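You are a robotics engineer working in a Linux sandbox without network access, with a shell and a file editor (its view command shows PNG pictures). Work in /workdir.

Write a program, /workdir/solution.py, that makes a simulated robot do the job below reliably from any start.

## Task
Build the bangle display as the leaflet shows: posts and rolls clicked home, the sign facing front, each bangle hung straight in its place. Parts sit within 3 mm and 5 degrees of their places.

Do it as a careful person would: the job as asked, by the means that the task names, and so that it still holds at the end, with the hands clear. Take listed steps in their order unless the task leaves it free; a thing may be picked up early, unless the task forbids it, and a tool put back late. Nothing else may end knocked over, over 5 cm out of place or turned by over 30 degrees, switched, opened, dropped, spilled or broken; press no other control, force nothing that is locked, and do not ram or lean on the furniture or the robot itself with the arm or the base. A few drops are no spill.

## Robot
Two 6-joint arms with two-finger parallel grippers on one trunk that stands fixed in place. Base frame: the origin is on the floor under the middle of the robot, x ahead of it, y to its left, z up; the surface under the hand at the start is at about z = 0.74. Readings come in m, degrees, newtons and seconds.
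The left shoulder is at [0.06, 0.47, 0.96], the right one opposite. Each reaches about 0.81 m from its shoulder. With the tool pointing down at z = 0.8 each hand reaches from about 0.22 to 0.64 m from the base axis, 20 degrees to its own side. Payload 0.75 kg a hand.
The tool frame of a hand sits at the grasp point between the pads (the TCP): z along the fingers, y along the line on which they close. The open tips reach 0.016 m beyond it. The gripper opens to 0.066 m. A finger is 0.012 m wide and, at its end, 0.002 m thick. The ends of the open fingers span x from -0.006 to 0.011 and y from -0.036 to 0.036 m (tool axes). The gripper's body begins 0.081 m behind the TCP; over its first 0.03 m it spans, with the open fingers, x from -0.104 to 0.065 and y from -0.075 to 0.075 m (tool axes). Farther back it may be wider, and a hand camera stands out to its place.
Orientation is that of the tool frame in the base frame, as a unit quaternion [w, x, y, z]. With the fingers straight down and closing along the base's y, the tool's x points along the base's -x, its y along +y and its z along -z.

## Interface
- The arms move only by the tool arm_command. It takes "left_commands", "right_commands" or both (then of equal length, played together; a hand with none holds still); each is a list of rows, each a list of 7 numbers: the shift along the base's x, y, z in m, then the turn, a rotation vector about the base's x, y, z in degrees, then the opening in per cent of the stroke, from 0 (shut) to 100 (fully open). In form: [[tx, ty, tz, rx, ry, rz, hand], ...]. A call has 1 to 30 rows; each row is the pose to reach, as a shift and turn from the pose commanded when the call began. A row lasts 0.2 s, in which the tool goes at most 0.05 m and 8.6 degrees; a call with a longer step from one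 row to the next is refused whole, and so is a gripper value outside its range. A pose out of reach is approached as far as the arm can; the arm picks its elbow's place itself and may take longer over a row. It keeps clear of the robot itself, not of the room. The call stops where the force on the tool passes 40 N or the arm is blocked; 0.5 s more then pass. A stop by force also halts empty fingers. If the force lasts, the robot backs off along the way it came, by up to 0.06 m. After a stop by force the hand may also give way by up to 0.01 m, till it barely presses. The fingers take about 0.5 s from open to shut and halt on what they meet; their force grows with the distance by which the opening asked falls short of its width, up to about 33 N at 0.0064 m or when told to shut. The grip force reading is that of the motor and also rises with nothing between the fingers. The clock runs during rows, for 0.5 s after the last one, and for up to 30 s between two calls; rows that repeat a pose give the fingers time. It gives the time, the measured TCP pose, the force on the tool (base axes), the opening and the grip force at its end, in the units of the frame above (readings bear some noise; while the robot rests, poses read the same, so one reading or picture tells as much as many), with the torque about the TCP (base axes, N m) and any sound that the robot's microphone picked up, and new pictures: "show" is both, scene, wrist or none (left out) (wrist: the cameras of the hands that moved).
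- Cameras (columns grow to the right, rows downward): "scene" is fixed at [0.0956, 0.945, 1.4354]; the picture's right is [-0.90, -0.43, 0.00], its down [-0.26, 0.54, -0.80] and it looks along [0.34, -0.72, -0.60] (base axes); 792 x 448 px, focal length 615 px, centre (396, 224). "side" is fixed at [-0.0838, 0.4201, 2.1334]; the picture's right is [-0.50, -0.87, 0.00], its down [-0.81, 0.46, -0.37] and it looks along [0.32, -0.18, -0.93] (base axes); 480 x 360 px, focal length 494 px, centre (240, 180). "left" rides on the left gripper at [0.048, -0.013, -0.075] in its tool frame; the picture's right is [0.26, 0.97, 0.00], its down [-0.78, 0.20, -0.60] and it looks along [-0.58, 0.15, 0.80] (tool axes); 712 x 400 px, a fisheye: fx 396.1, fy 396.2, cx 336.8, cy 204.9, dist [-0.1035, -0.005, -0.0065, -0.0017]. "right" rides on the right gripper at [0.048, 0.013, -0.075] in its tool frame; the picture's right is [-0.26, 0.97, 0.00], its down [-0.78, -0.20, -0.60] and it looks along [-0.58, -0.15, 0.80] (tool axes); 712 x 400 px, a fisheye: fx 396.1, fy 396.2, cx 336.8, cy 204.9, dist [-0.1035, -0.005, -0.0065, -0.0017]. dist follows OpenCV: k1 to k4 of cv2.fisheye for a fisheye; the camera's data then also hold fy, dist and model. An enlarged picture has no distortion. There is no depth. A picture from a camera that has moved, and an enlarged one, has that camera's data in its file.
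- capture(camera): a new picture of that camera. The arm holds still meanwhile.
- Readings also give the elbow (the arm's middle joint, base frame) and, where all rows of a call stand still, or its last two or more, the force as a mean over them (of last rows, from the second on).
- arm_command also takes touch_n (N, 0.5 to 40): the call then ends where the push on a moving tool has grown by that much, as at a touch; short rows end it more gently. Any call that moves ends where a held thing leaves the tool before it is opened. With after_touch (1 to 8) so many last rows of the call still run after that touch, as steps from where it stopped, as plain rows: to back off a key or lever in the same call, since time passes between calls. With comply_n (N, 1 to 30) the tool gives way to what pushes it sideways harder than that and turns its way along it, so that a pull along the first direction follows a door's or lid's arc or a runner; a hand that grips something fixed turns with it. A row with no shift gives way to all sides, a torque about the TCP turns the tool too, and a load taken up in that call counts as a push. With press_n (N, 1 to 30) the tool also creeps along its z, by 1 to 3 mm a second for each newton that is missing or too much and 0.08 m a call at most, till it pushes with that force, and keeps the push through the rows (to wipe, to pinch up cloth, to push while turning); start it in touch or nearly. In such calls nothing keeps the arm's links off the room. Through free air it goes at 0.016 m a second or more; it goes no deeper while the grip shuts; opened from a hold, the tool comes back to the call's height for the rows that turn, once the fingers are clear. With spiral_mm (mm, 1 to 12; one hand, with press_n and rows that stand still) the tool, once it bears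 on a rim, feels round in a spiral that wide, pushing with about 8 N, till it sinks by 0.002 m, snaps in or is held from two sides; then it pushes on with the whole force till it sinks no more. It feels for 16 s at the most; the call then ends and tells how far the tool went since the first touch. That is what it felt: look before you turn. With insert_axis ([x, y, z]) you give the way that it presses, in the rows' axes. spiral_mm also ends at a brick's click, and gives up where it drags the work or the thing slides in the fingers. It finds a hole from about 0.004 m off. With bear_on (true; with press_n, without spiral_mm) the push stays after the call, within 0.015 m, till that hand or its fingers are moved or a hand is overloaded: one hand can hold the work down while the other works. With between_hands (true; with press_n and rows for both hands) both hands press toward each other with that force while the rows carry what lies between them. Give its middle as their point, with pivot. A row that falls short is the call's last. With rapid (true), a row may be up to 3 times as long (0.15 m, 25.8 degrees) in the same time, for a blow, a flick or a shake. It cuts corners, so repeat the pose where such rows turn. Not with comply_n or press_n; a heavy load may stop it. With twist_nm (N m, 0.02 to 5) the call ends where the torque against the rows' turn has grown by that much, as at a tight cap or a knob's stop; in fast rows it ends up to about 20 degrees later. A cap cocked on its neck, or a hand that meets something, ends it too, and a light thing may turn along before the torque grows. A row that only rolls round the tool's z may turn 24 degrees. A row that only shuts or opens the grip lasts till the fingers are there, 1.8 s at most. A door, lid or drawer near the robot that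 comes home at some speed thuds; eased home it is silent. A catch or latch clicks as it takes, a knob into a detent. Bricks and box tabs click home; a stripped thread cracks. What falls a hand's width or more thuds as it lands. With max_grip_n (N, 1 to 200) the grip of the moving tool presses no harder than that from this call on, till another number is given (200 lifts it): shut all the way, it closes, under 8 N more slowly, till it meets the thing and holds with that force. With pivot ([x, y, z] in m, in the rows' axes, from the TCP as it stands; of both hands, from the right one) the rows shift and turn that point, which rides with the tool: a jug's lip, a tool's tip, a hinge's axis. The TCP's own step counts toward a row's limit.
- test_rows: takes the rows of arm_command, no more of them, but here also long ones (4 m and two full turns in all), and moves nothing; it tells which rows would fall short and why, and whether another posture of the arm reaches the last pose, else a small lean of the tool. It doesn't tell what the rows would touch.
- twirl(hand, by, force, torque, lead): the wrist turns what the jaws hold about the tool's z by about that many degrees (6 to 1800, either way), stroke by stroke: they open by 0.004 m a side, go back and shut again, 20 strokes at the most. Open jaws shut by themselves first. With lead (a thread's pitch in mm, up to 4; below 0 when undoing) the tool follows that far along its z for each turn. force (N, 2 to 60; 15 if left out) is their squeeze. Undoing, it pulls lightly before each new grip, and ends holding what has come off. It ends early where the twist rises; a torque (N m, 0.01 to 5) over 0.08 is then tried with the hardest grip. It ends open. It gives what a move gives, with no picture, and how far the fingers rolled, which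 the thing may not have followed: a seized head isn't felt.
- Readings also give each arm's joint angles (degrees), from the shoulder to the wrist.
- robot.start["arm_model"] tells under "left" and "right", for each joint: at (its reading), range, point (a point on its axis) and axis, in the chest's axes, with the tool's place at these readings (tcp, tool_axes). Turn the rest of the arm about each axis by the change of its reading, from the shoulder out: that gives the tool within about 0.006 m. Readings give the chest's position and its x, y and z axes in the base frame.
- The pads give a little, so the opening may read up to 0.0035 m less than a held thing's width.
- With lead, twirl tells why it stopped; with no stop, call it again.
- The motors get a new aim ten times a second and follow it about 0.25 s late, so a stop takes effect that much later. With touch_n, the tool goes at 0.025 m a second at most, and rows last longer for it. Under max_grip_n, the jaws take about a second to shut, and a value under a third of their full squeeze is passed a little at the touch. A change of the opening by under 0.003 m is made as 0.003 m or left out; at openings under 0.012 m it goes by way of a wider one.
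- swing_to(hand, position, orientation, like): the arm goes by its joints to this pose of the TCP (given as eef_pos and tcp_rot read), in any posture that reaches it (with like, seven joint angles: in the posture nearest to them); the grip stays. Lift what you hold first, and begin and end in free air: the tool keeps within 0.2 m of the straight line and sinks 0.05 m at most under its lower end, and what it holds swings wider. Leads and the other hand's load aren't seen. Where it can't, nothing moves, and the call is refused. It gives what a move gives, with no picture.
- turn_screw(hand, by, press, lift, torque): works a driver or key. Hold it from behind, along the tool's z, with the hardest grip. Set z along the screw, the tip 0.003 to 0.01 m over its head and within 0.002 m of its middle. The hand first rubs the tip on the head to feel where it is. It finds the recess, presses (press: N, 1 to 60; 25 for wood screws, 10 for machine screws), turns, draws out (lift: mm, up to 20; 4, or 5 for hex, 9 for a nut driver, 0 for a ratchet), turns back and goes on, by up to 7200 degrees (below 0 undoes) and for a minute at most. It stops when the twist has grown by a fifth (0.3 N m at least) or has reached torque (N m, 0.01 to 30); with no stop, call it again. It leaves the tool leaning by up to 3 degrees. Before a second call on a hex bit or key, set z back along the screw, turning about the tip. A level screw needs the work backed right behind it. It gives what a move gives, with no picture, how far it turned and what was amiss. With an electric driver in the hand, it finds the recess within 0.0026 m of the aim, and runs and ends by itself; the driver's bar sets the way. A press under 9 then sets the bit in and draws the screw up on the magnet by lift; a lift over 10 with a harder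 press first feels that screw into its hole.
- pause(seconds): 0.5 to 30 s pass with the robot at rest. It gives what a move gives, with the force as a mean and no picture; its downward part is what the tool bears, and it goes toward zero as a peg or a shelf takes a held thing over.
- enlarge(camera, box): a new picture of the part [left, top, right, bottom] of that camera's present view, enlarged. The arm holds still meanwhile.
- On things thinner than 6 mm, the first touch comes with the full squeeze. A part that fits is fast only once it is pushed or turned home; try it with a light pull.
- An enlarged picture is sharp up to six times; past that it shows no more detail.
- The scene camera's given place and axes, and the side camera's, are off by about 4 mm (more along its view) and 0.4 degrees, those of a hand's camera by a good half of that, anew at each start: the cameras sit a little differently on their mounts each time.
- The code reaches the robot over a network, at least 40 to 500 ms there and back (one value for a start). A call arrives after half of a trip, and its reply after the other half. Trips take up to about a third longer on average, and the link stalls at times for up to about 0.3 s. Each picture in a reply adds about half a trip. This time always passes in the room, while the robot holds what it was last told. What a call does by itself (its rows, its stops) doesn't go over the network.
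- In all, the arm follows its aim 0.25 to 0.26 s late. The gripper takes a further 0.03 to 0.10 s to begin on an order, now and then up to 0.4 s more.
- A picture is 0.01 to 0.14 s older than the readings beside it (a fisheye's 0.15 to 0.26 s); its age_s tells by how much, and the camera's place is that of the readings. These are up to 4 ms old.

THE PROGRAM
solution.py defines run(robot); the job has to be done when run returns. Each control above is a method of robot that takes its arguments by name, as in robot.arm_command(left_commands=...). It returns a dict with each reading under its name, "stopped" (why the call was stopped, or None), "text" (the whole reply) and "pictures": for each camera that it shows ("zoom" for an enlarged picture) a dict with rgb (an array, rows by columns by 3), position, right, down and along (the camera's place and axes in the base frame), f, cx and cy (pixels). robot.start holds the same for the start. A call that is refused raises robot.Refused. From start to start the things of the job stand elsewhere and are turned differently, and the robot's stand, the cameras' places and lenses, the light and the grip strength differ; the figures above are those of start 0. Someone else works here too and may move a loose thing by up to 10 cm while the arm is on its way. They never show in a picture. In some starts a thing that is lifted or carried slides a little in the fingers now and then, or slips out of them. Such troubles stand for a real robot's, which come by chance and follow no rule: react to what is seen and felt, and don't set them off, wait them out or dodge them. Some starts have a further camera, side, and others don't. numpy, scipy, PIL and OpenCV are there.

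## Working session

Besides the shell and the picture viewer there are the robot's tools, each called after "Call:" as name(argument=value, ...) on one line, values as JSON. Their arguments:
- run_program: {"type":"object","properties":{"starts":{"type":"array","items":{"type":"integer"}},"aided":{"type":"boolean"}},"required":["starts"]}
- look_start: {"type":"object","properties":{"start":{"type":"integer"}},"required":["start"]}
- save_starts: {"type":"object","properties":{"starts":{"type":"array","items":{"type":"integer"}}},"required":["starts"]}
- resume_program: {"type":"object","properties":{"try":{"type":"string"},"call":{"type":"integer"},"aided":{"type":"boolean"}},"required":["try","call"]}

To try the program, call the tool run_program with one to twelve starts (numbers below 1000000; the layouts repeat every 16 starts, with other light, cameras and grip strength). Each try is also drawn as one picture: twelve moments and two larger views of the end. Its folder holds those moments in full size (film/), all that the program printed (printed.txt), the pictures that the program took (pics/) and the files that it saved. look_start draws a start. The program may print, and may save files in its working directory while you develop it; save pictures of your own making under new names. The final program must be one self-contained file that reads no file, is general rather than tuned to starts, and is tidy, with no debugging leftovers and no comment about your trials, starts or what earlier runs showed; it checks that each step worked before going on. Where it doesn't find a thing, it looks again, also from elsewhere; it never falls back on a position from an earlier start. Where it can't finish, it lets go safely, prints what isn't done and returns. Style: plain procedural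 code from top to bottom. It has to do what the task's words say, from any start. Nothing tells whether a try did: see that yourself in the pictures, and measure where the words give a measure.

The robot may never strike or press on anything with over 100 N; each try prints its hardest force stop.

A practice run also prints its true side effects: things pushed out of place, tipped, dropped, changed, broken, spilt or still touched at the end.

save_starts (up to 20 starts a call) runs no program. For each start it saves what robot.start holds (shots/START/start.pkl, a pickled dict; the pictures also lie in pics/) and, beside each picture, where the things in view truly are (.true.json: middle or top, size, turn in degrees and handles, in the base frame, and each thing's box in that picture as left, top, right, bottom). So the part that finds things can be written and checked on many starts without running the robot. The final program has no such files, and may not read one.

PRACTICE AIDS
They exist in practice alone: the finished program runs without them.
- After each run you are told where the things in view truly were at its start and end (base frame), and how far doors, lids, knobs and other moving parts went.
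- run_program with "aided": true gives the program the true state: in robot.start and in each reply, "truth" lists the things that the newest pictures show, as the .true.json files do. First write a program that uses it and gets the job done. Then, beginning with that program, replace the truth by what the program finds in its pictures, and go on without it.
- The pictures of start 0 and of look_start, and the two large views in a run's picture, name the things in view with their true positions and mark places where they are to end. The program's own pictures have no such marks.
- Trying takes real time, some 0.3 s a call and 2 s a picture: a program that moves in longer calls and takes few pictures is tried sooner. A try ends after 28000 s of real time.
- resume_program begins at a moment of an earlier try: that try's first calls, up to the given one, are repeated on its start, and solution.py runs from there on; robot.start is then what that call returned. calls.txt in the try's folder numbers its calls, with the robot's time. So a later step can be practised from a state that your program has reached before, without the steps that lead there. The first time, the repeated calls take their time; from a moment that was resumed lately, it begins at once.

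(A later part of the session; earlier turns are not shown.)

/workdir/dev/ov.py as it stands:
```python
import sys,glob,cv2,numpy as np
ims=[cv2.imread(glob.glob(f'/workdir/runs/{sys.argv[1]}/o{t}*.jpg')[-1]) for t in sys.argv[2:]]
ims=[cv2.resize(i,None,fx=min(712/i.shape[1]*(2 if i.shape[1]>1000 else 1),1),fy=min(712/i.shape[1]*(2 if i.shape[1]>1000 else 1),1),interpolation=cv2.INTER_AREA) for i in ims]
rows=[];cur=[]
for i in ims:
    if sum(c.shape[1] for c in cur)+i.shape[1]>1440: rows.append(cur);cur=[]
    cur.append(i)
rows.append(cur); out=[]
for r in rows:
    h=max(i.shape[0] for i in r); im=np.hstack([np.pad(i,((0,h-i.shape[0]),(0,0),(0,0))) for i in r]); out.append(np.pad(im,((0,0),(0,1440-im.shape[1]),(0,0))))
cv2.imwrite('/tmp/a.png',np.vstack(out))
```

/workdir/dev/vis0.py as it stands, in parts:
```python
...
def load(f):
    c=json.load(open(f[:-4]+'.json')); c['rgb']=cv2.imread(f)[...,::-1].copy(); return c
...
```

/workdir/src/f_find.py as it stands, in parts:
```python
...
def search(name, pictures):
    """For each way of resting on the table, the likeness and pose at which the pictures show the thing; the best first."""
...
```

View /tmp/b.png

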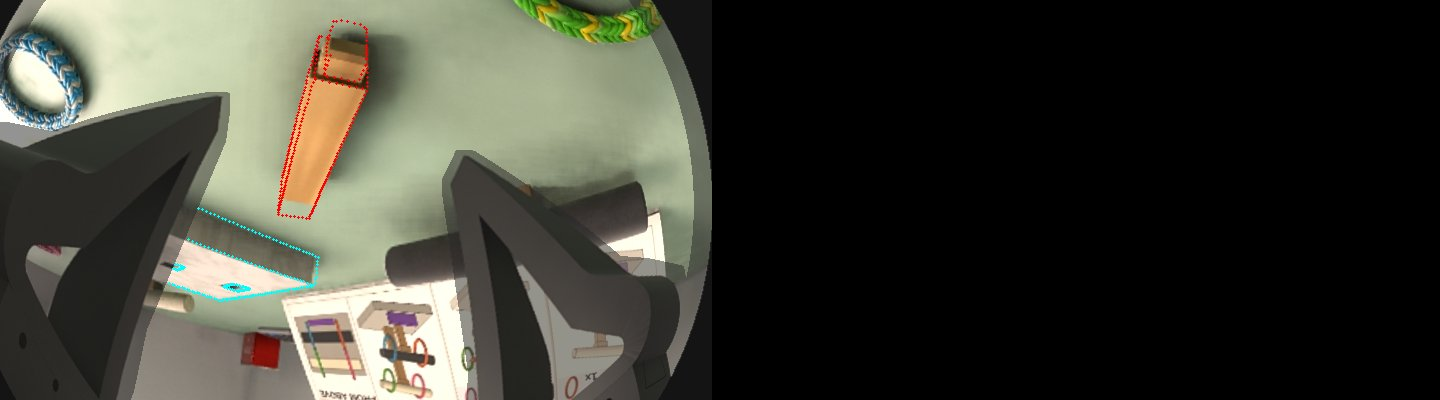

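```bash
cd /workdir && dev/lg 017_start123 184 270 "anchor|go off|swing|refine|bear [0-9]* 2 "| cut -c1-130; cat > /tmp/t.py <<'EOF'
exec(open('dev/lib.py').read())
R=pickle.load(open('runs/017_start123/replies.pkl','rb'))
for i,(n,name,kw,r,A) in enumerate(R):
    if n in (189,190,191,199,200,201,209,210,222,223,233,234) or 245<n<262:
        t=[t for t in r.get('truth') or [] if t['name']=='tall post']
        if 'left_commands' in kw: print(n,len(kw['left_commands']),np.array(r['left_eef_pos'])*1e3,np.delete(r['left_joint angles'],2),np.array(r['left_contact_force']).round(),t and t[0]['centre'],A['left']['way'])
EOF
python3 /tmp/t.py
```

```text
184 observed tall post [-0.29 -4.01 49.93]mm [-0.65 -0.34 0.04]deg truth ([0.65, 0.048, 0.885], -91.0, 0)
185 ease 1 [0.82 -1.14 0.48]mm [-0.15 -0.08 0.03]deg trim [0. 0. 0. 0. 0. 0.]
188 observed tall post [2.16 -2.27 26.7]mm [-0.43 -0.05 0.16]deg truth ([0.652, 0.05, 0.862], -91.0, 0)
190 ease 2 [0.71 -0.15 0.49]mm [-0.03 0.19 0.06]deg trim [-0.04 0.02 0.16 0.11 0.03 0.]
191 bear 1 7 part-seat [4.22 -1.67 16.36]mm [-0.56 -0.72 0.37]deg F[-7.1 6.3 7.4] w22.8
194 ease 2 [0.84 0.17 2.74]mm [-0.13 -0.22 -0.02]deg trim [0. -0.35 0.51 0.48 0.13 -0.19]
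196 observed tall post [-0.64 0.58 28.66]mm [-0.04 0.43 -0.09]deg truth ([0.65, 0.052, 0.864], -91.0, 1)
200 ease 4 [-0.66 0.64 -0.43]mm [0.12 0.1 -0.23]deg trim [0.03 0.04 0.25 0.14 0.26 0.01]
201 bear 1 7 part-seat [3.29 -0.46 16.17]mm [-0.26 -0.46 0.05]deg F[-5.8 5. 6.] w22.8
203 ease 1 [1.86 -0.59 0.57]mm [-0.15 -0.14 -0.3]deg trim [0.03 0.04 0.25 0.14 0.26 0.01]
205 observed tall post [-1.26 0.09 26.5]mm [0.14 1.25 -0.41]deg truth ([0.65, 0.052, 0.861], -91.0, 1)
209 ease 4 [0.38 -0.57 -0.03]mm [-0.06 -0.25 -0.11]deg trim [-0.07 0.24 0.11 0.29 -0.13 -0.22]
210 bear 1 7 part-seat [3.06 -1.64 16.08]mm [-0.45 -0.73 0.02]deg F[-6.7 5.7 7.4] w22.8
213 ease 2 [0.34 -1.03 1.49]mm [-0.2 -0.08 0.04]deg trim [-0.06 -0.13 0.1 0.07 -0.11 0.01]
215 observed tall post [-0.38 -1.58 27.83]mm [-0.41 0.32 0.12]deg truth ([0.65, 0.051, 0.863], -91.0, 0)
222 ease 7 [-1.02 -0.02 -0.4]mm [-0.01 0.15 0.03]deg trim [0.02 0.15 0.14 0.01 -0.07 0.07]
223 bear 1 7 part-seat [2.12 -1.46 16.44]mm [-0.24 -0.67 0.12]deg F[-6.6 6.1 7.7] w22.8
226 ease 2 [-0.33 0.23 -0.68]mm [-0.15 -0.17 0.2]deg trim [-0.02 -0.13 0.18 0.13 0.01 0.01]
229 observed tall post [1.97 -0.53 25.23]mm [-0.66 -0.96 0.33]deg truth ([0.65, 0.052, 0.861], -90.0, 1)
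233 ease 4 [-0.75 0.2 0.07]mm [-0.07 0.22 -0.07]deg trim [-0.06 0.04 0.12 0.02 0.04 0.2]
234 bear 1 7 part-seat [2.66 -0.31 16.]mm [-0.12 -0.58 0.16]deg F[-6.2 5.5 7.3] w22.8
235 SETBACK the tall post does not go in
235 free_hands t=610
238 build_in tall post t=621
238 put tall post t=621
242 ease 3 [0.83 1.28 -0.12]mm [0.1 -0.06 -0.]deg trim [0.02 0.02 -0.88 -0.21 0.09 0.53]
246 observed tall post [-0.29 2.93 50.24]mm [0.47 0.55 0.01]deg truth ([0.65, 0.053, 0.885], -91.0, 1)
248 ease 2 [-0.22 1.52 -0.4]mm [0.16 0.2 0.1]deg trim [0.05 -0. -0.06 -0.07 0.14 0.09]
251 observed tall post [0.62 -0.34 25.79]mm [-0.03 0.16 -0.1]deg truth ([0.651, 0.052, 0.861], -91.0, 0)
254 ease 3 [-0.1 -0.35 -0.35]mm [-0.19 0.06 -0.07]deg trim [-0.08 0.17 0.02 0.04 0.12 -0.03]
255 bear 1 7 part-seat [-0.46 -1.77 8.16]mm [-0.81 -0.05 0.17]deg F[-2.5 3.5 1.6] w22.8
256 bear 2 5 part-seat [0.15 -2.47 3.88]mm [-1.26 0.22 0.43]deg F[-7. 7.4 7.9] w22.8
260 >> arm_command ['heard: snap']
261 bear 0.0 3 part-seat [-0.63 -3.76 1.89]mm [-0.75 -0.02 -0.06]deg F[-5.4 3.5 2.4] w22.8
261 let_go left t=669
262 grip left 39 -> 38.9 0.0
270 observed tall post [-0.08 -0.12 0.95]mm [-0.22 -0.42 0.69]deg truth ([0.649, 0.05, 0.838], -90.0, 0)
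270 build_in black roll t=697
270 locate black roll t=697
189 9 [639.7  46.1 904.9] [ 47.4  59.9  51.2  87.4 -44.5 -74.7] [-2.  3.  1.] [0.65, 0.052, 0.854] [ 1.  1. -1.  1. -1. -1.]
190 8 [640.1  45.8 903.8] [ 47.4  60.2  50.8  88.  -44.5 -75.6] [-4.  4.  2.] [0.651, 0.052, 0.852] [ 1.  1. -1.  1. -1. -1.]
191 8 [641.4  45.4 902.5] [ 47.4  61.   50.1  86.7 -45.  -74. ] [-7.  6.  7.] [0.652, 0.051, 0.852] [ 1.  1. -1.  1. -1. -1.]
199 8 [639.   46.5 902.8] [ 47.5  60.4  51.5  85.6 -45.2 -73.2] [-6.  6.  2.] [0.65, 0.053, 0.851] [ 1.  1. -1.  1. -1. -1.]
200 8 [638.4  46.  902.8] [ 47.5  60.   51.9  86.  -44.7 -73.6] [-6.  7.  2.] [0.649, 0.052, 0.852] [ 1.  1. -1.  1. -1. -1.]
201 8 [641.   45.7 902.3] [ 47.4  60.7  50.8  85.7 -44.9 -73.2] [-6.  5.  6.] [0.651, 0.052, 0.852] [ 1.  1. -1.  1. -1. -1.]
209 8 [638.4  45.  903. ] [ 47.7  60.6  51.8  83.3 -45.5 -70.7] [-1.  0.  1.] [0.65, 0.051, 0.852] [ 1.  1. -1.  1. -1. -1.]
210 8 [639.9  44.8 902. ] [ 47.6  61.2  51.2  82.7 -45.8 -70. ] [-7.  6.  7.] [0.651, 0.051, 0.851] [ 1.  1. -1.  1. -1. -1.]
222 8 [637.7  45.5 902.3] [ 47.7  60.6  52.   83.2 -45.7 -70.8] [-6.  6.  2.] [0.65, 0.051, 0.852] [ 1.  1. -1.  1. -1. -1.]
223 8 [638.9  44.5 902. ] [ 47.7  61.2  51.4  82.1 -46.  -69.8] [-7.  6.  8.] [0.651, 0.05, 0.851] [ 1.  1. -1.  1. -1. -1.]
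233 8 [638.3  45.6 903.5] [ 47.6  60.4  51.8  84.4 -45.3 -72.4] [-3.  2.  1.] [0.65, 0.052, 0.853] [ 1.  1. -1.  1. -1. -1.]
234 8 [639.8  45.1 902.3] [ 47.6  61.1  51.   83.6 -45.7 -71.7] [-6.  6.  7.] [0.65, 0.051, 0.851] [ 1.  1. -1.  1. -1. -1.]
247 10 [640.8  42.9 919.2] [ 47.7  60.   50.3  84.3 -45.6 -72.9] [-3.  4.  1.] [0.652, 0.048, 0.869] [ 1.  1. -1.  1. -1. -1.]
248 8 [639.5  46.2 911. ] [ 47.6  59.9  51.6  84.3 -45.6 -72.5] [-7.  6.  0.] [0.65, 0.052, 0.86] [ 1.  1. -1.  1. -1. -1.]
252 8 [640.1  47.4 904.7] [ 47.6  60.8  51.4  83.2 -46.1 -70.7] [-2.  3.  1.] [0.651, 0.053, 0.854] [ 1.  1. -1.  1. -1. -1.]
253 8 [639.2  47.  904.1] [ 47.6  60.5  51.9  83.3 -45.7 -71.2] [-3.  4.  2.] [0.65, 0.053, 0.853] [ 1.  1. -1.  1. -1. -1.]
254 8 [638.9  46.5 902.3] [ 47.6  60.7  51.9  83.  -45.8 -70.5] [-3.  4.  2.] [0.65, 0.052, 0.852] [ 1.  1. -1.  1. -1. -1.]
255 8 [638.3  46.4 893.7] [ 47.7  61.7  51.8  82.1 -46.  -68.6] [-2.  4.  2.] [0.649, 0.052, 0.843] [ 1.  1. -1.  1. -1. -1.]
256 6 [639.5  46.8 889.4] [ 47.6  62.4  51.   82.7 -46.1 -68.6] [-7.  7.  8.] [0.65, 0.052, 0.839] [ 1.  1. -1.  1. -1. -1.]
257 3 [640.2  47.  889.1] [ 47.6  62.5  50.6  83.4 -46.1 -69.1] [-3.  3.  9.] [0.65, 0.052, 0.839] [ 1.  1. -1.  1. -1. -1.]
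258 3 [640.3  48.3 889.2] [ 47.5  62.4  50.6  84.1 -46.1 -68.7] [ 2. -1. 11.] [0.65, 0.053, 0.838] [ 1.  1. -1.  1. -1. -1.]
259 3 [640.5  48.9 888.9] [ 47.4  62.1  50.6  85.3 -45.8 -68.8] [ 0.  2. 15.] [0.651, 0.053, 0.838] [ 1.  1. -1.  1. -1. -1.]
260 3 [639.7  47.3 887.9] [ 47.5  62.   50.4  86.5 -45.3 -69.2] [ 3. -1. 16.] [0.65, 0.052, 0.838] [ 1.  1. -1.  1. -1. -1.]
261 4 [638.2  44.3 887.4] [ 47.8  62.6  51.1  82.1 -45.9 -68.5] [-5.  4.  2.] [0.649, 0.05, 0.838] [ 1.  1. -1.  1. -1. -1.]
```

```bash
cd /workdir && cat > /tmp/t.py <<'EOF'
import glob,re,numpy as np,collections
np.set_printoptions(suppress=True,linewidth=200,precision=1)
H={'tall post':.0875,'short post':.05,'black roll':.019,'cream roll':.019,'sign':.02}
E=collections.defaultdict(list)
for f in sorted(glob.glob('runs/01[37]*/log.txt')):
    cur=collections.defaultdict(list)
    for l in open(f):
        m=re.search(r'observed (.*?) \[(.*?)\]mm \[(.*?)\]deg truth \(\[(.*?)\]',l)
        if not m: continue
        n=m[1]; d=np.array(m[2].split(),float); r=np.array(m[3].split(),float); t=np.array(m[4].split(','),float)*1e3
        c=d+np.cross(np.radians(r),[0,0,H.get(n,0)*1e3])
        if d[2]>4 : cur[n].append((c,t))
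        elif np.linalg.norm(d)<3:
            for c0,t0 in cur.pop(n,[]): E[n.split()[-1] if 'bangle' in n else n].append(c0-(t0-t))
            E['seated '+n.split()[-1]].append(c)
for n,e in E.items(): e=np.array(e); print(n.ljust(14),len(e),'median',np.median(e,0),'mad-sd',1.48*np.median(abs(e-np.median(e,0)),0),'p95',np.percentile(abs(e),95,axis=0))
EOF
python3 /tmp/t.py; python3 dev/ov.py 017_start123 205 229
```

```text
sign           40 median [0.1 0.5 1.6] mad-sd [0.4 0.7 0.8] p95 [1.2 1.6 2.4]
seated sign    49 median [-0.2 -0.2  0.2] mad-sd [0.5 0.3 0.4] p95 [1.3 0.7 1.1]
short post     56 median [ 0.2 -0.3  0.8] mad-sd [0.5 0.8 0.6] p95 [1.3 1.9 2.3]
seated post    48 median [-0.   0.1  0.4] mad-sd [0.4 0.2 0.3] p95 [1.2 1.  1.6]
tall post      71 median [ 0.4 -0.4  1.3] mad-sd [0.8 0.7 0.8] p95 [2.9 2.  3.3]
black roll     43 median [ 0.  -0.1 -0.1] mad-sd [0.7 0.5 0.6] p95 [1.5 1.4 2. ]
seated roll    46 median [-0.  -0.   0.1] mad-sd [0.2 0.2 0.3] p95 [0.7 0.7 1.4]
cream roll     58 median [ 0.2 -0.3  0.1] mad-sd [0.6 0.7 0.5] p95 [1.3 2.1 1.3]
bangle         225 median [0.  0.2 0.2] mad-sd [0.6 0.9 0.8] p95 [1.1 1.9 1.5]
seated bangle  166 median [-0.   0.3  0.5] mad-sd [0.2 0.8 0.3] p95 [0.4 2.  0.9]
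```

View /tmp/a.png

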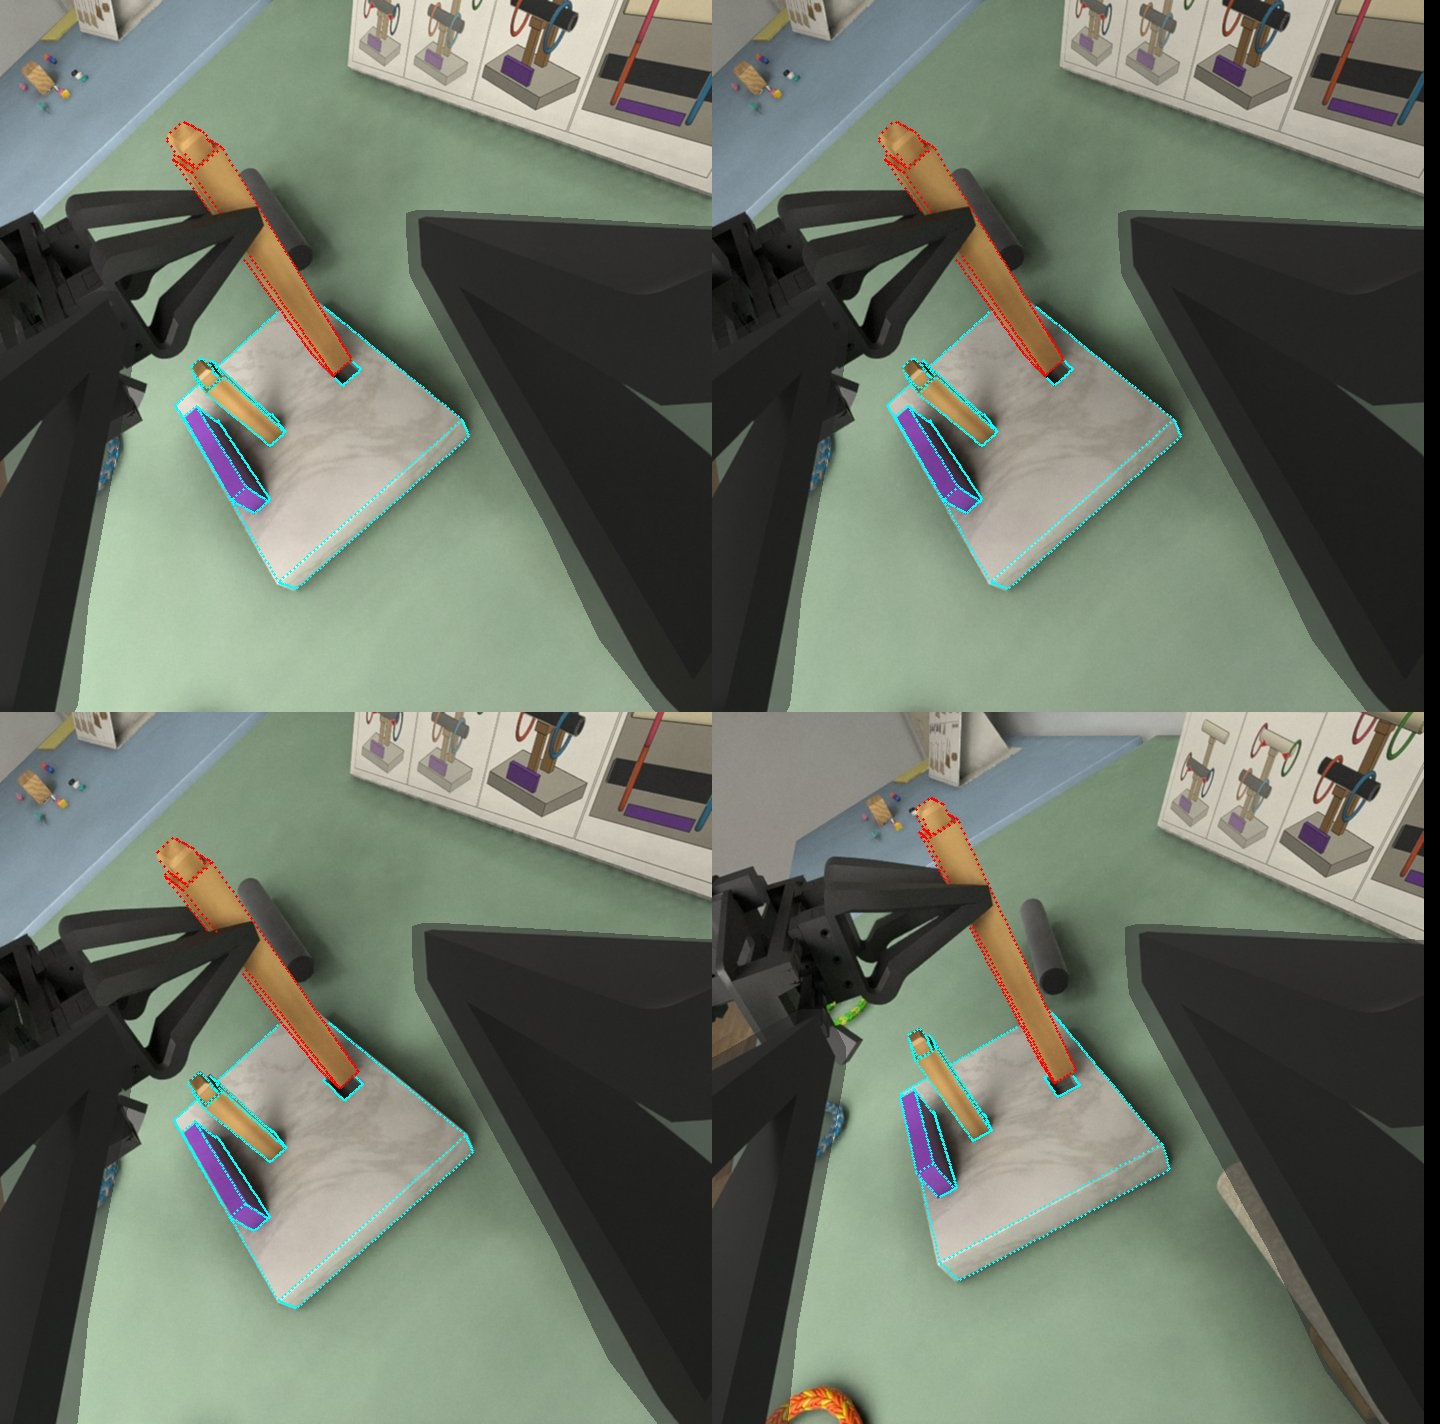

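```bash
cd /workdir && wc -l src/*.py && cat src/a_head.py src/b_shapes.py src/c_arm.py
```

```text
  103 src/a_head.py
  145 src/b_shapes.py
  220 src/c_arm.py
  257 src/d_vision.py
  382 src/e_plan.py
  510 src/f_find.py
  357 src/g_job.py
 1974 total
"""Builds the bangle display: sign, posts, rolls, then the four bangles."""
import cv2
import numpy as np
from scipy.spatial import ConvexHull
from scipy.spatial.transform import Rotation

# ---------------------------------------------------------------- poses

X, Y, Z = np.eye(3)
MM, DEG = 0.001, np.pi / 180
RANDOM = np.random.default_rng(0)


class Setback(Exception):
    """A step did not come off as planned."""


def pose(R=np.eye(3), p=(0, 0, 0)):
    T = np.zeros(np.broadcast_shapes(np.shape(R)[:-2], np.shape(p)[:-1]) + (4, 4))
    T[..., :3, :3], T[..., :3, 3], T[..., 3, 3] = R, p, 1
    return T


def shift(*p):
    return pose(p=p)


def turn(vector):
    return Rotation.from_rotvec(vector).as_matrix()


def about(axis, angle):
    """Turns about x, y or z (0, 1 or 2) by one angle or many."""
    R, i, j = np.zeros(np.shape(angle) + (3, 3)), (axis + 1) % 3, (axis + 2) % 3
    R[..., axis, axis], R[..., i, i], R[..., j, i] = 1, np.cos(angle), np.sin(angle)
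    R[..., j, j], R[..., i, j] = R[..., i, i], -R[..., j, i]
    return R


def random_turns(count):
    return Rotation.from_quat(RANDOM.normal(size=(count, 4))).as_matrix()


def turn_of(R):
    return Rotation.from_matrix(R[:3, :3]).as_rotvec()


def inverse(T):
    R = np.swapaxes(T[..., :3, :3], -1, -2)
    return pose(R, -(R @ T[..., :3, 3:])[..., 0])


def carry(T, points):
    """The points as placed by one pose, or by each of many."""
    return np.asarray(points) @ np.swapaxes(T[..., :3, :3], -1, -2) + (T[:3, 3] if T.ndim == 2 else T[..., None, :3, 3])


def unit(v):
    return v / (np.linalg.norm(v, axis=-1, keepdims=True) + 1e-12)


def axes(y, z):
    z = unit(np.asarray(z, float))
    x = unit(np.cross(y, z))
    return np.stack([x, np.cross(z, x), z], -1)


def moved(T, offset):
    return pose(T[..., :3, :3], T[..., :3, 3] + offset)


def twisted(T, twist, pivot):
    """T shifted by twist[:3] and turned by twist[3:] about the pivot, all in base axes."""
    R = turn(twist[3:])
    return pose(R @ T[:3, :3], pivot + twist[:3] + R @ (T[:3, 3] - pivot))


def twist_between(A, B, pivot=None):
    pivot = A[:3, 3] if pivot is None else pivot
    D = B @ inverse(A)
    return np.r_[carry(D, pivot) - pivot, turn_of(D)]


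def apart(A, B):
    twist = twist_between(A, B)
    return np.linalg.norm(twist[:3]), np.linalg.norm(twist[3:])


def between(A, B, share):
    return twisted(A, twist_between(A, B) * share, A[:3, 3])


def spread(metres, radians):
    return np.diag(np.r_[np.ones(3) * metres, np.ones(3) * radians] ** 2)


def score(entry):
    return entry[0]


def ramp(value, low, high):
    return np.clip((value - low) / (high - low), 0, 1)

# ---------------------------------------------------------------- shapes (given in mm)

TABLE = 0.74
RING, TUBE, ROLL = 0.034, 0.0048, 0.013


def solid(corners, colour):
    """A convex solid: its edges, the two faces at each edge, all its face planes and its box."""
    corners = np.asarray(corners, float) * MM
    hull = ConvexHull(corners)
    planes = hull.equations
    edges = np.array([(face[k - 1], face[k - 2], i, j)
                      for i, (face, beside) in enumerate(zip(hull.simplices, hull.neighbors))
                      for k, j in enumerate(beside) if j > i and planes[i, :3] @ planes[j, :3] < 0.99999])
    return dict(kind="solid", colour=colour, a=corners[edges[:, 0]], b=corners[edges[:, 1]],
                one=planes[edges[:, 2]], other=planes[edges[:, 3]], planes=np.unique(planes.round(7), axis=0),
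                centre=(corners.max(0) + corners.min(0)) / 2, half=np.ptp(corners, axis=0) / 2)


def slab(levels, colour="black"):
    """Levels: height, from x, to x, from y, to y."""
    return solid([(x, y, z) for z, x0, x1, y0, y1 in levels for x in (x0, x1) for y in (y0, y1)], colour)


def block(levels, colour="black"):
    """Levels: height, size along x, size along y."""
    return slab([(z, -a / 2, a / 2, -b / 2, b / 2) for z, a, b in levels], colour)


def box(x0, x1, y0, y1, z0, z1):
    return slab([(z0, x0, x1, y0, y1), (z1, x0, x1, y0, y1)])


def hole(x, a, b, z, facing=1):
    rim = np.array([(x - a / 2, -b / 2, z), (x + a / 2, -b / 2, z), (x + a / 2, b / 2, z), (x - a / 2, b / 2, z)]) * MM
    return dict(kind="hole", a=rim, b=np.roll(rim, -1, 0), facing=facing)


def post(a, b, length):
    return [block([(0, a - 3, b - 3), (2, a, b), (length - 10, a, b)], "wood"),
            block([(length - 10, a - 5, b - 4), (length - 2, a - 5, b - 4), (length, a - 8, b - 7)], "wood")]


def roll(colour, a, b):
    around = np.arange(24) * 15 * DEG
    bar = [(r * np.cos(t), y, 25 + r * np.sin(t)) for y, r in ((-80, 11), (-78, 13), (78, 13), (80, 11)) for t in around]
    return [solid(bar, colour), block([(0, 23.5, 29.7), (14, 23.5, 29.7)], "wood"), hole(0, a - 4.4, b - 3.4, 0, -1)]


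def bangle(colour):
    return [dict(kind="ring", colour=colour, middle=about(1, np.arange(48) * 7.5 * DEG) @ X * RING,
                 centre=np.zeros(3), half=np.array([RING, 0, RING]) + TUBE)]


def beads_in(shapes, extra=0.0):
    """Balls (x, y, z, radius) that fill the shapes."""
    beads = []
    for shape in shapes:
        if shape["kind"] == "ring":
            beads += [(*p, TUBE + extra) for p in shape["middle"][::2]]
        elif shape["kind"] == "solid":
            radius = shape["half"].min()
            rows = [np.linspace(c - h + radius, c + h - radius, int(np.ceil((h - radius) / radius * 1.3 - 0.1)) + 1)
                    for c, h in zip(shape["centre"], shape["half"])]
            beads += [(x, y, z, radius + extra) for x in rows[0] for y in rows[1] for z in rows[2]]
    return np.array(beads)


def finger_beads(side):
    beads = []
    for z in (14.8, 12, 8.5, 4, -2, -9, -17, -27, -38, -50, -64):
        x0, x1, y0, y1 = (np.interp(-z, -FINGER[:, 0], FINGER[:, k]) for k in range(1, 5))
        radius = (y1 - y0) / 2
        beads += [(x, side * (y0 + radius), z, radius) for x in np.linspace(x0 + radius, x1 - radius, 3)]
    return np.array(beads) * MM


def distance(shape, points):
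    if shape["kind"] == "ring":
        return np.hypot(np.hypot(points[:, 0], points[:, 2]) - RING, points[:, 1]) - TUBE
    beyond = abs(points - shape["centre"]) - shape["half"]
    return np.maximum(np.linalg.norm(beyond.clip(0), axis=1) + beyond.max(1).clip(max=0),
                      (points @ shape["planes"][:, :3].T + shape["planes"][:, 3]).max(1))


def clearance(centres, radii, things, enough=0.03):
    """For each set of beads, how far it stays off the things, which are pairs of shapes and pose."""
    least = np.full(len(centres), enough)
    middles = centres.mean(1)
    spans = (np.linalg.norm(centres - middles[:, None], axis=2) + radii).max(1, initial=0) + enough
    for shapes, T in things:
        back = inverse(T)
        for shape in shapes:
            if shape["kind"] == "hole":
                continue
            sets = np.flatnonzero((abs(carry(back, middles) - shape["centre"]) - shape["half"]).max(1) < spans)
            if len(sets):
                local = carry(back, centres[sets])
                i, j = np.nonzero((abs(local - shape["centre"]) - shape["half"]).max(2) < radii + enough)
                np.minimum.at(least, sets[i], distance(shape, local[i, j]) - radii[j])
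    return least


# Parts are given as they stand in the display: x to the back, y to the left, z up.
SHAPES = {
    "plinth": [block([(0, 140, 170), (24, 140, 170)], "marble"),
               hole(-54, 12.8, 81, 24), hole(-20, 14.6, 18.7, 24), hole(45, 16.6, 24.7, 24)],
    "leaflet": [slab([(0, -96.5, 96.5, -210, 210), (265, 38, 41, -210, 210)], "marble")],
    "sign": [block([(0, 12, 80), (40, 12, 80)], "purple")],
    "tall post": post(16, 24, 175),
    "short post": post(14, 18, 100),
    "black roll": roll("black", 14, 18),
    "cream roll": roll("cream", 16, 24),
    **{colour + " bangle": bangle(colour) for colour in ("blue", "orange", "green", "pink")},
}
BEADS = {name: beads_in(shapes) for name, shapes in SHAPES.items()}

# The leaflet's steps in order: each part, what carries it, and its seat on that.
HANG = 0.025 + ROLL + TUBE - RING
STEPS = {
    "sign": ("plinth", (-0.054, 0, 0.010)),
    "short post": ("plinth", (-0.020, 0, 0.010)),
    "tall post": ("plinth", (0.045, 0, 0.010)),
    "black roll": ("short post", (0, 0, 0.090)),
    "cream roll": ("tall post", (0, 0, 0.165)),
    "blue bangle": ("black roll", (0, -0.047, HANG)),
    "orange bangle": ("black roll", (0, 0.047, HANG)),
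    "green bangle": ("cream roll", (0, -0.047, HANG)),
    "pink bangle": ("cream roll", (0, 0.047, HANG)),
}
FITS = ["short post", "tall post", "black roll", "cream roll"]    # the parts that snap home

# The robot: a shut finger as slab levels, the rest of the hand, the arm's links and its stand.
FINGER = np.array([(15.2, -1.25, 8.6, -0.1, 1.9), (-35, -18.6, 18.8, 4.5, 23.2), (-48, -25, 30, 5.5, 26),
                   (-62, -20, 24, 7, 26), (-74, -18, 21, 7, 26)])
FINGERS = {side: [slab(levels * [1, 1, 1, side, side]) for levels in (FINGER[:2], FINGER[1:])] for side in (-1, 1)}
BODY = [box(-30, 30, -77, 77, -106, -74), box(-110, -38, -27, 27, -143, -93), box(28, 68, -27, 27, -104, -68),
        box(-40, 40, -40, 40, -228, -104)]
LINK = [box(-35, 35, -35, 35, -30, 320)]
STAND = [box(-200, 185, -700, 700, 600, 835), box(-20, 140, 390, 550, 835, 1000), box(-20, 140, -550, -390, 835, 1000)]
CLUTTER = [box(330, 700, -700, 0, 0, 150)]    # the far corner, from the plinth, where other things are kept
BODY_BEADS = beads_in(BODY, 0.007)
FINGER_BEADS = np.r_[finger_beads(-1), finger_beads(1)]


# ---------------------------------------------------------------- the arms

OTHER = {"left": "right", "right": "left"}
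SIDE = {"left": 1, "right": -1}
SHOULDER = {hand: np.array([0.06, 0.47 * side, 0.96]) for hand, side in SIDE.items()}
UPPER, CRANK, FORE, REACH = np.hypot(0.05955, 0.3), np.arctan2(0.05955, 0.3), 0.3, 0.1997
LOW = np.array([-168, -95, 5, -168, -98, -168]) * DEG
HIGH = np.array([168, 69, 160, 168, 112, 168]) * DEG
FRICTION = np.array([0.26, 0.73, 0.52, 0.2, 0.2, 0.36]) * DEG
PLAY = np.array([0.07, 0.07, 0.07, 0.3, 0.25, 0.3]) * DEG
RUN_UP = np.array([0.2, 0.3, 0.3, 0.7, 0.6, 0.7]) * DEG
DROOP = np.array([0, 0.185, 0.185, 1.2, 1.0, 0]) * DEG
STIFFNESS = np.array([43, 265, 227, 10.4, 37, 10.4])
OPEN = 0.066

ARM = {}       # for each hand: its posture, command, calibration and load
PLACES = {}    # the pose of each thing that has been found
BUILT = []     # the plinth and the parts that sit in their places
STATE = {}     # the table's colour for each camera, the calibration's doubt, the part at hand, how many fits have snapped


def chain(hand, q):
    """A point on each joint, each joint's axis and the tool's pose, for one posture or many."""
    q = np.moveaxis(q, -1, 0)
    waist = about(2, q[0])
    fore = waist @ about(1, q[1] + q[2])
    rolled = fore @ about(2, q[3])
    R = rolled @ about(1, q[4]) @ about(2, q[5])
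    elbow = SHOULDER[hand] + (waist @ about(1, q[1] + CRANK))[..., 2] * UPPER
    shoulder, wrist = SHOULDER[hand] + 0 * elbow, elbow + fore[..., 2] * FORE
    points = np.stack([shoulder, shoulder, elbow, wrist, wrist, wrist], -2)
    lines = np.stack([waist[..., 2], waist[..., 1], waist[..., 1], fore[..., 2], rolled[..., 1], R[..., 2]], -2)
    return points, lines, pose(R, wrist + R[..., 2] * REACH)


def unchain(hand, T):
    """Both postures of the wrist for each tool pose; not a number where it is out of reach."""
    x, y, z = np.moveaxis(T[..., :3, 3] - T[..., :3, 2] * REACH - SHOULDER[hand], -1, 0)
    span, rise, waist = np.sqrt(x * x + y * y + z * z), np.arctan2(np.hypot(x, y), z), np.arctan2(y, x)
    span = np.where((span > 0.1) & (span < UPPER + FORE), span, np.nan)
    upper = rise - np.arccos((UPPER ** 2 + span ** 2 - FORE ** 2) / (2 * UPPER * span))
    fore = rise + np.arccos((FORE ** 2 + span ** 2 - UPPER ** 2) / (2 * FORE * span))
    M = about(1, -fore) @ about(2, -waist) @ T[..., :3, :3]
    return np.stack([np.stack([waist, upper - CRANK, fore - upper + CRANK,
                               np.arctan2(s * M[..., 1, 2], s * M[..., 0, 2]), s * np.arccos(M[..., 2, 2].clip(-1, 1)),
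                               np.arctan2(s * M[..., 2, 1], -s * M[..., 2, 0])], -1) for s in (1, -1)], -2)


def tool(hand, q=None):
    """Where the tool truly is at a posture, by the calibration."""
    arm = ARM[hand]
    return arm["base"] @ chain(hand, (arm["q"] if q is None else q) + arm["offsets"])[2]


def postures(hand, T):
    q = unchain(hand, inverse(ARM[hand]["base"]) @ T) - ARM[hand]["offsets"]
    fine = ((q > LOW) & (q < HIGH)).all(-1) & (q[..., 2] > CRANK + 10 * DEG)
    return np.where(fine[..., None], q, np.nan)


def posture(hand, T, near):
    """The posture for that pose which follows on from the one given."""
    q = postures(hand, T)
    gaps = np.nan_to_num(abs(q - near).max(1), nan=9)
    if gaps.min() > 50 * DEG:
        raise Setback("a pose is out of reach")
    return q[gaps.argmin()]


def levers(hand, q, point):
    """The twist about the point that each joint gives, as columns."""
    points, lines, _ = chain(hand, q)
    return np.c_[np.cross(lines, point - points), lines].T


def sag(hand, q):
    points, lines, T = chain(hand, q)
    loads = ((0.8, points[1:3].mean(0), 2), (0.6, points[2:4].mean(0), 3), (0.7, points[3] + 0.07 * T[:3, 2], 5))
    return DROOP * sum((np.cross(place - points, -9.81 * mass * Z) * lines).sum(1) * (np.arange(6) < joints)
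                       for mass, place, joints in loads)


def holder_of(name):
    return next((hand for hand, arm in ARM.items() if arm["held"] == name), None)


def read_tool(reply, hand):
    w, x, y, z = reply[hand + "_tcp_rot"]
    return pose(Rotation.from_quat([x, y, z, w]).as_matrix(), reply[hand + "_eef_pos"])


def note(reply):
    """Takes over the readings of a reply."""
    for hand, arm in ARM.items():
        s = -SIDE[hand]
        q = np.radians(reply[hand + "_joint angles"])[[0, 1, 3, 4, 5, 6]] * [s, 1, 1, s, 1, s]
        T = read_tool(reply, hand)
        J = levers(hand, q, T[:3, 3]) * np.repeat([1, 0.2], 3)[:, None]
        miss = twist_between(chain(hand, q)[2], T) * np.repeat([1, 0.2], 3)
        arm["q"] = q + np.linalg.solve(J.T @ J + 0.002 * np.eye(6), J.T @ miss)
        arm["width"], arm["force"] = reply[hand + "_width"], np.array(reply[hand + "_contact_force"])
        if arm["held"]:
            PLACES[arm["held"]] = tool(hand) @ inverse(arm["grasp"])
    sounds = " ".join(line for line in reply["text"].splitlines() if line.startswith("heard"))
    STATE["snaps"] += sounds.count("snap") - sounds.count("pop")


def check(hand, reply):
    """Raises a setback if the move was stopped or the load is gone."""
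    note(reply)
    for arm in ARM.values() if reply["stopped"] else []:
        arm["aim"], arm["adrift"] = arm["q"], True
    for arm in ARM.values():
        if arm["held"] and arm["width"] < 0.003:
            arm["held"], name = None, arm["held"]
            PLACES.pop(name, None)
            raise Setback(f"the {name} slipped out")
    if reply["stopped"]:
        raise Setback(f"the {hand} arm was stopped: {reply['stopped']}")


def play(robot, hand, aims, opening=None):
    """Commands these postures, one a row, in as many calls as it takes."""
    arm = ARM[hand]
    arm["opening"] = arm["opening"] if opening is None else float(np.clip(opening, 0, OPEN))
    steps = [arm["aim"]]
    for aim in aims:
        metres, radians = apart(chain(hand, steps[-1])[2], chain(hand, aim)[2])
        steps += list(np.linspace(steps[-1], aim, int(max(metres / 0.044, radians / (7.8 * DEG))) + 2)[1:])
    while len(steps) > 1:
        start, rows = chain(hand, steps[0])[2], []
        for aim in steps[1:31]:
            twist = twist_between(start, chain(hand, aim)[2])
            rows.append([*map(float, twist[:3]), *map(float, twist[3:] / DEG), 100 * arm["opening"] / OPEN])
            if np.linalg.norm(twist[3:]) > 150 * DEG:
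                break
        steps = steps[len(rows):]
        try:
            reply = robot.arm_command(**{hand + "_commands": rows})
        except robot.Refused as refusal:
            raise Setback(f"a move was refused: {refusal}")
        arm["aim"] = steps[0]
        check(hand, reply)


def swing(robot, hand, q):
    """Goes by the joints to a posture, which also fixes the commanded pose anew."""
    aim, s = q - sag(hand, q), -SIDE[hand]
    T = chain(hand, aim)[2]
    like = np.insert(aim * [s, 1, 1, s, 1, s] / DEG, 2, 0)
    try:
        reply = robot.swing_to(hand=hand, position=T[:3, 3].tolist(), like=like.tolist(),
                               orientation=np.roll(Rotation.from_matrix(T[:3, :3]).as_quat(), 1).tolist())
    except robot.Refused as refusal:
        raise Setback(f"a swing was refused: {refusal}")
    ARM[hand].update(aim=aim, adrift=False)
    check(hand, reply)


def led(hand, path):
    """The commands that keep the arm on a path, leading each joint by its friction and sag."""
    arm, aims = ARM[hand], []
    for before, q in zip(path, path[1:]):
        arm["way"] = np.where(abs(q - before) > 0.004 * DEG, np.sign(q - before), arm["way"])
        lead = FRICTION * arm["way"] - sag(hand, q) + arm["trim"]
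        aims += [q + lead] if aims else [before + lead, q + lead]
    return aims + aims[-1:]


def pressing(hand, q, point, force):
    """What to add to a command so that the arm bears on the point with that force."""
    return levers(hand, q, point)[:3].T @ force / STIFFNESS


def line(hand, q, T, step):
    """Postures along the straight way from a posture to a tool pose."""
    start, path = tool(hand, q), [q]
    metres, radians = apart(start, T)
    for share in np.linspace(0, 1, int(max(metres, radians * 0.15) / step) + 2)[1:]:
        path.append(posture(hand, between(start, T, share), path[-1]))
    return path


def glide(robot, hand, T, step=0.008, opening=None):
    path = line(hand, ARM[hand]["q"], T, step)
    play(robot, hand, led(hand, path), opening)
    return path[-1]


def ease(robot, hand, T, way, within, short=0.0, grasp=pose()):
    """Brings the tool, or the part in that grasp, to a pose along a direction.

    The command is trimmed that far short of the pose, where nothing touches yet. Every joint comes
    from the same side each time, so that its friction holds it back alike.
    """
    arm, stop = ARM[hand], moved(T, -short * way)
    q = posture(hand, stop @ grasp, arm["q"])
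    onward = posture(hand, moved(stop @ grasp, 0.005 * way), q) - q
    start = q - np.where(onward < 0, -1, 1) * np.maximum(abs(onward), RUN_UP)
    for count in range(10):
        run_up = line(hand, arm["q"], tool(hand, start), 0.008)
        play(robot, hand, led(hand, run_up + list(np.linspace(start, q, 5))))
        miss, slack = twist_between(tool(hand) @ inverse(grasp), stop), within * (1 + count / 10)
        metres = np.linalg.norm(miss[:3] - 0.3 * way * (miss[:3] @ way))
        if miss[:3] @ way > 0.009 or metres < slack and np.linalg.norm(miss[3:]) < (0.2 + 500 * slack) * DEG:
            break
        arm["trim"] = (arm["trim"] + max(0.7 - 0.07 * count, 0.3) * (q - arm["q"])).clip(-DEG, DEG)
    if metres > within + 0.003:
        raise Setback(f"something holds the {hand} hand back")
    if short:
        path = line(hand, q, T @ grasp, 0.002)
        play(robot, hand, led(hand, path))
        return path[-1]
    return q


def grip(robot, hand, opening):
    play(robot, hand, [ARM[hand]["aim"]] * 3, opening)
```

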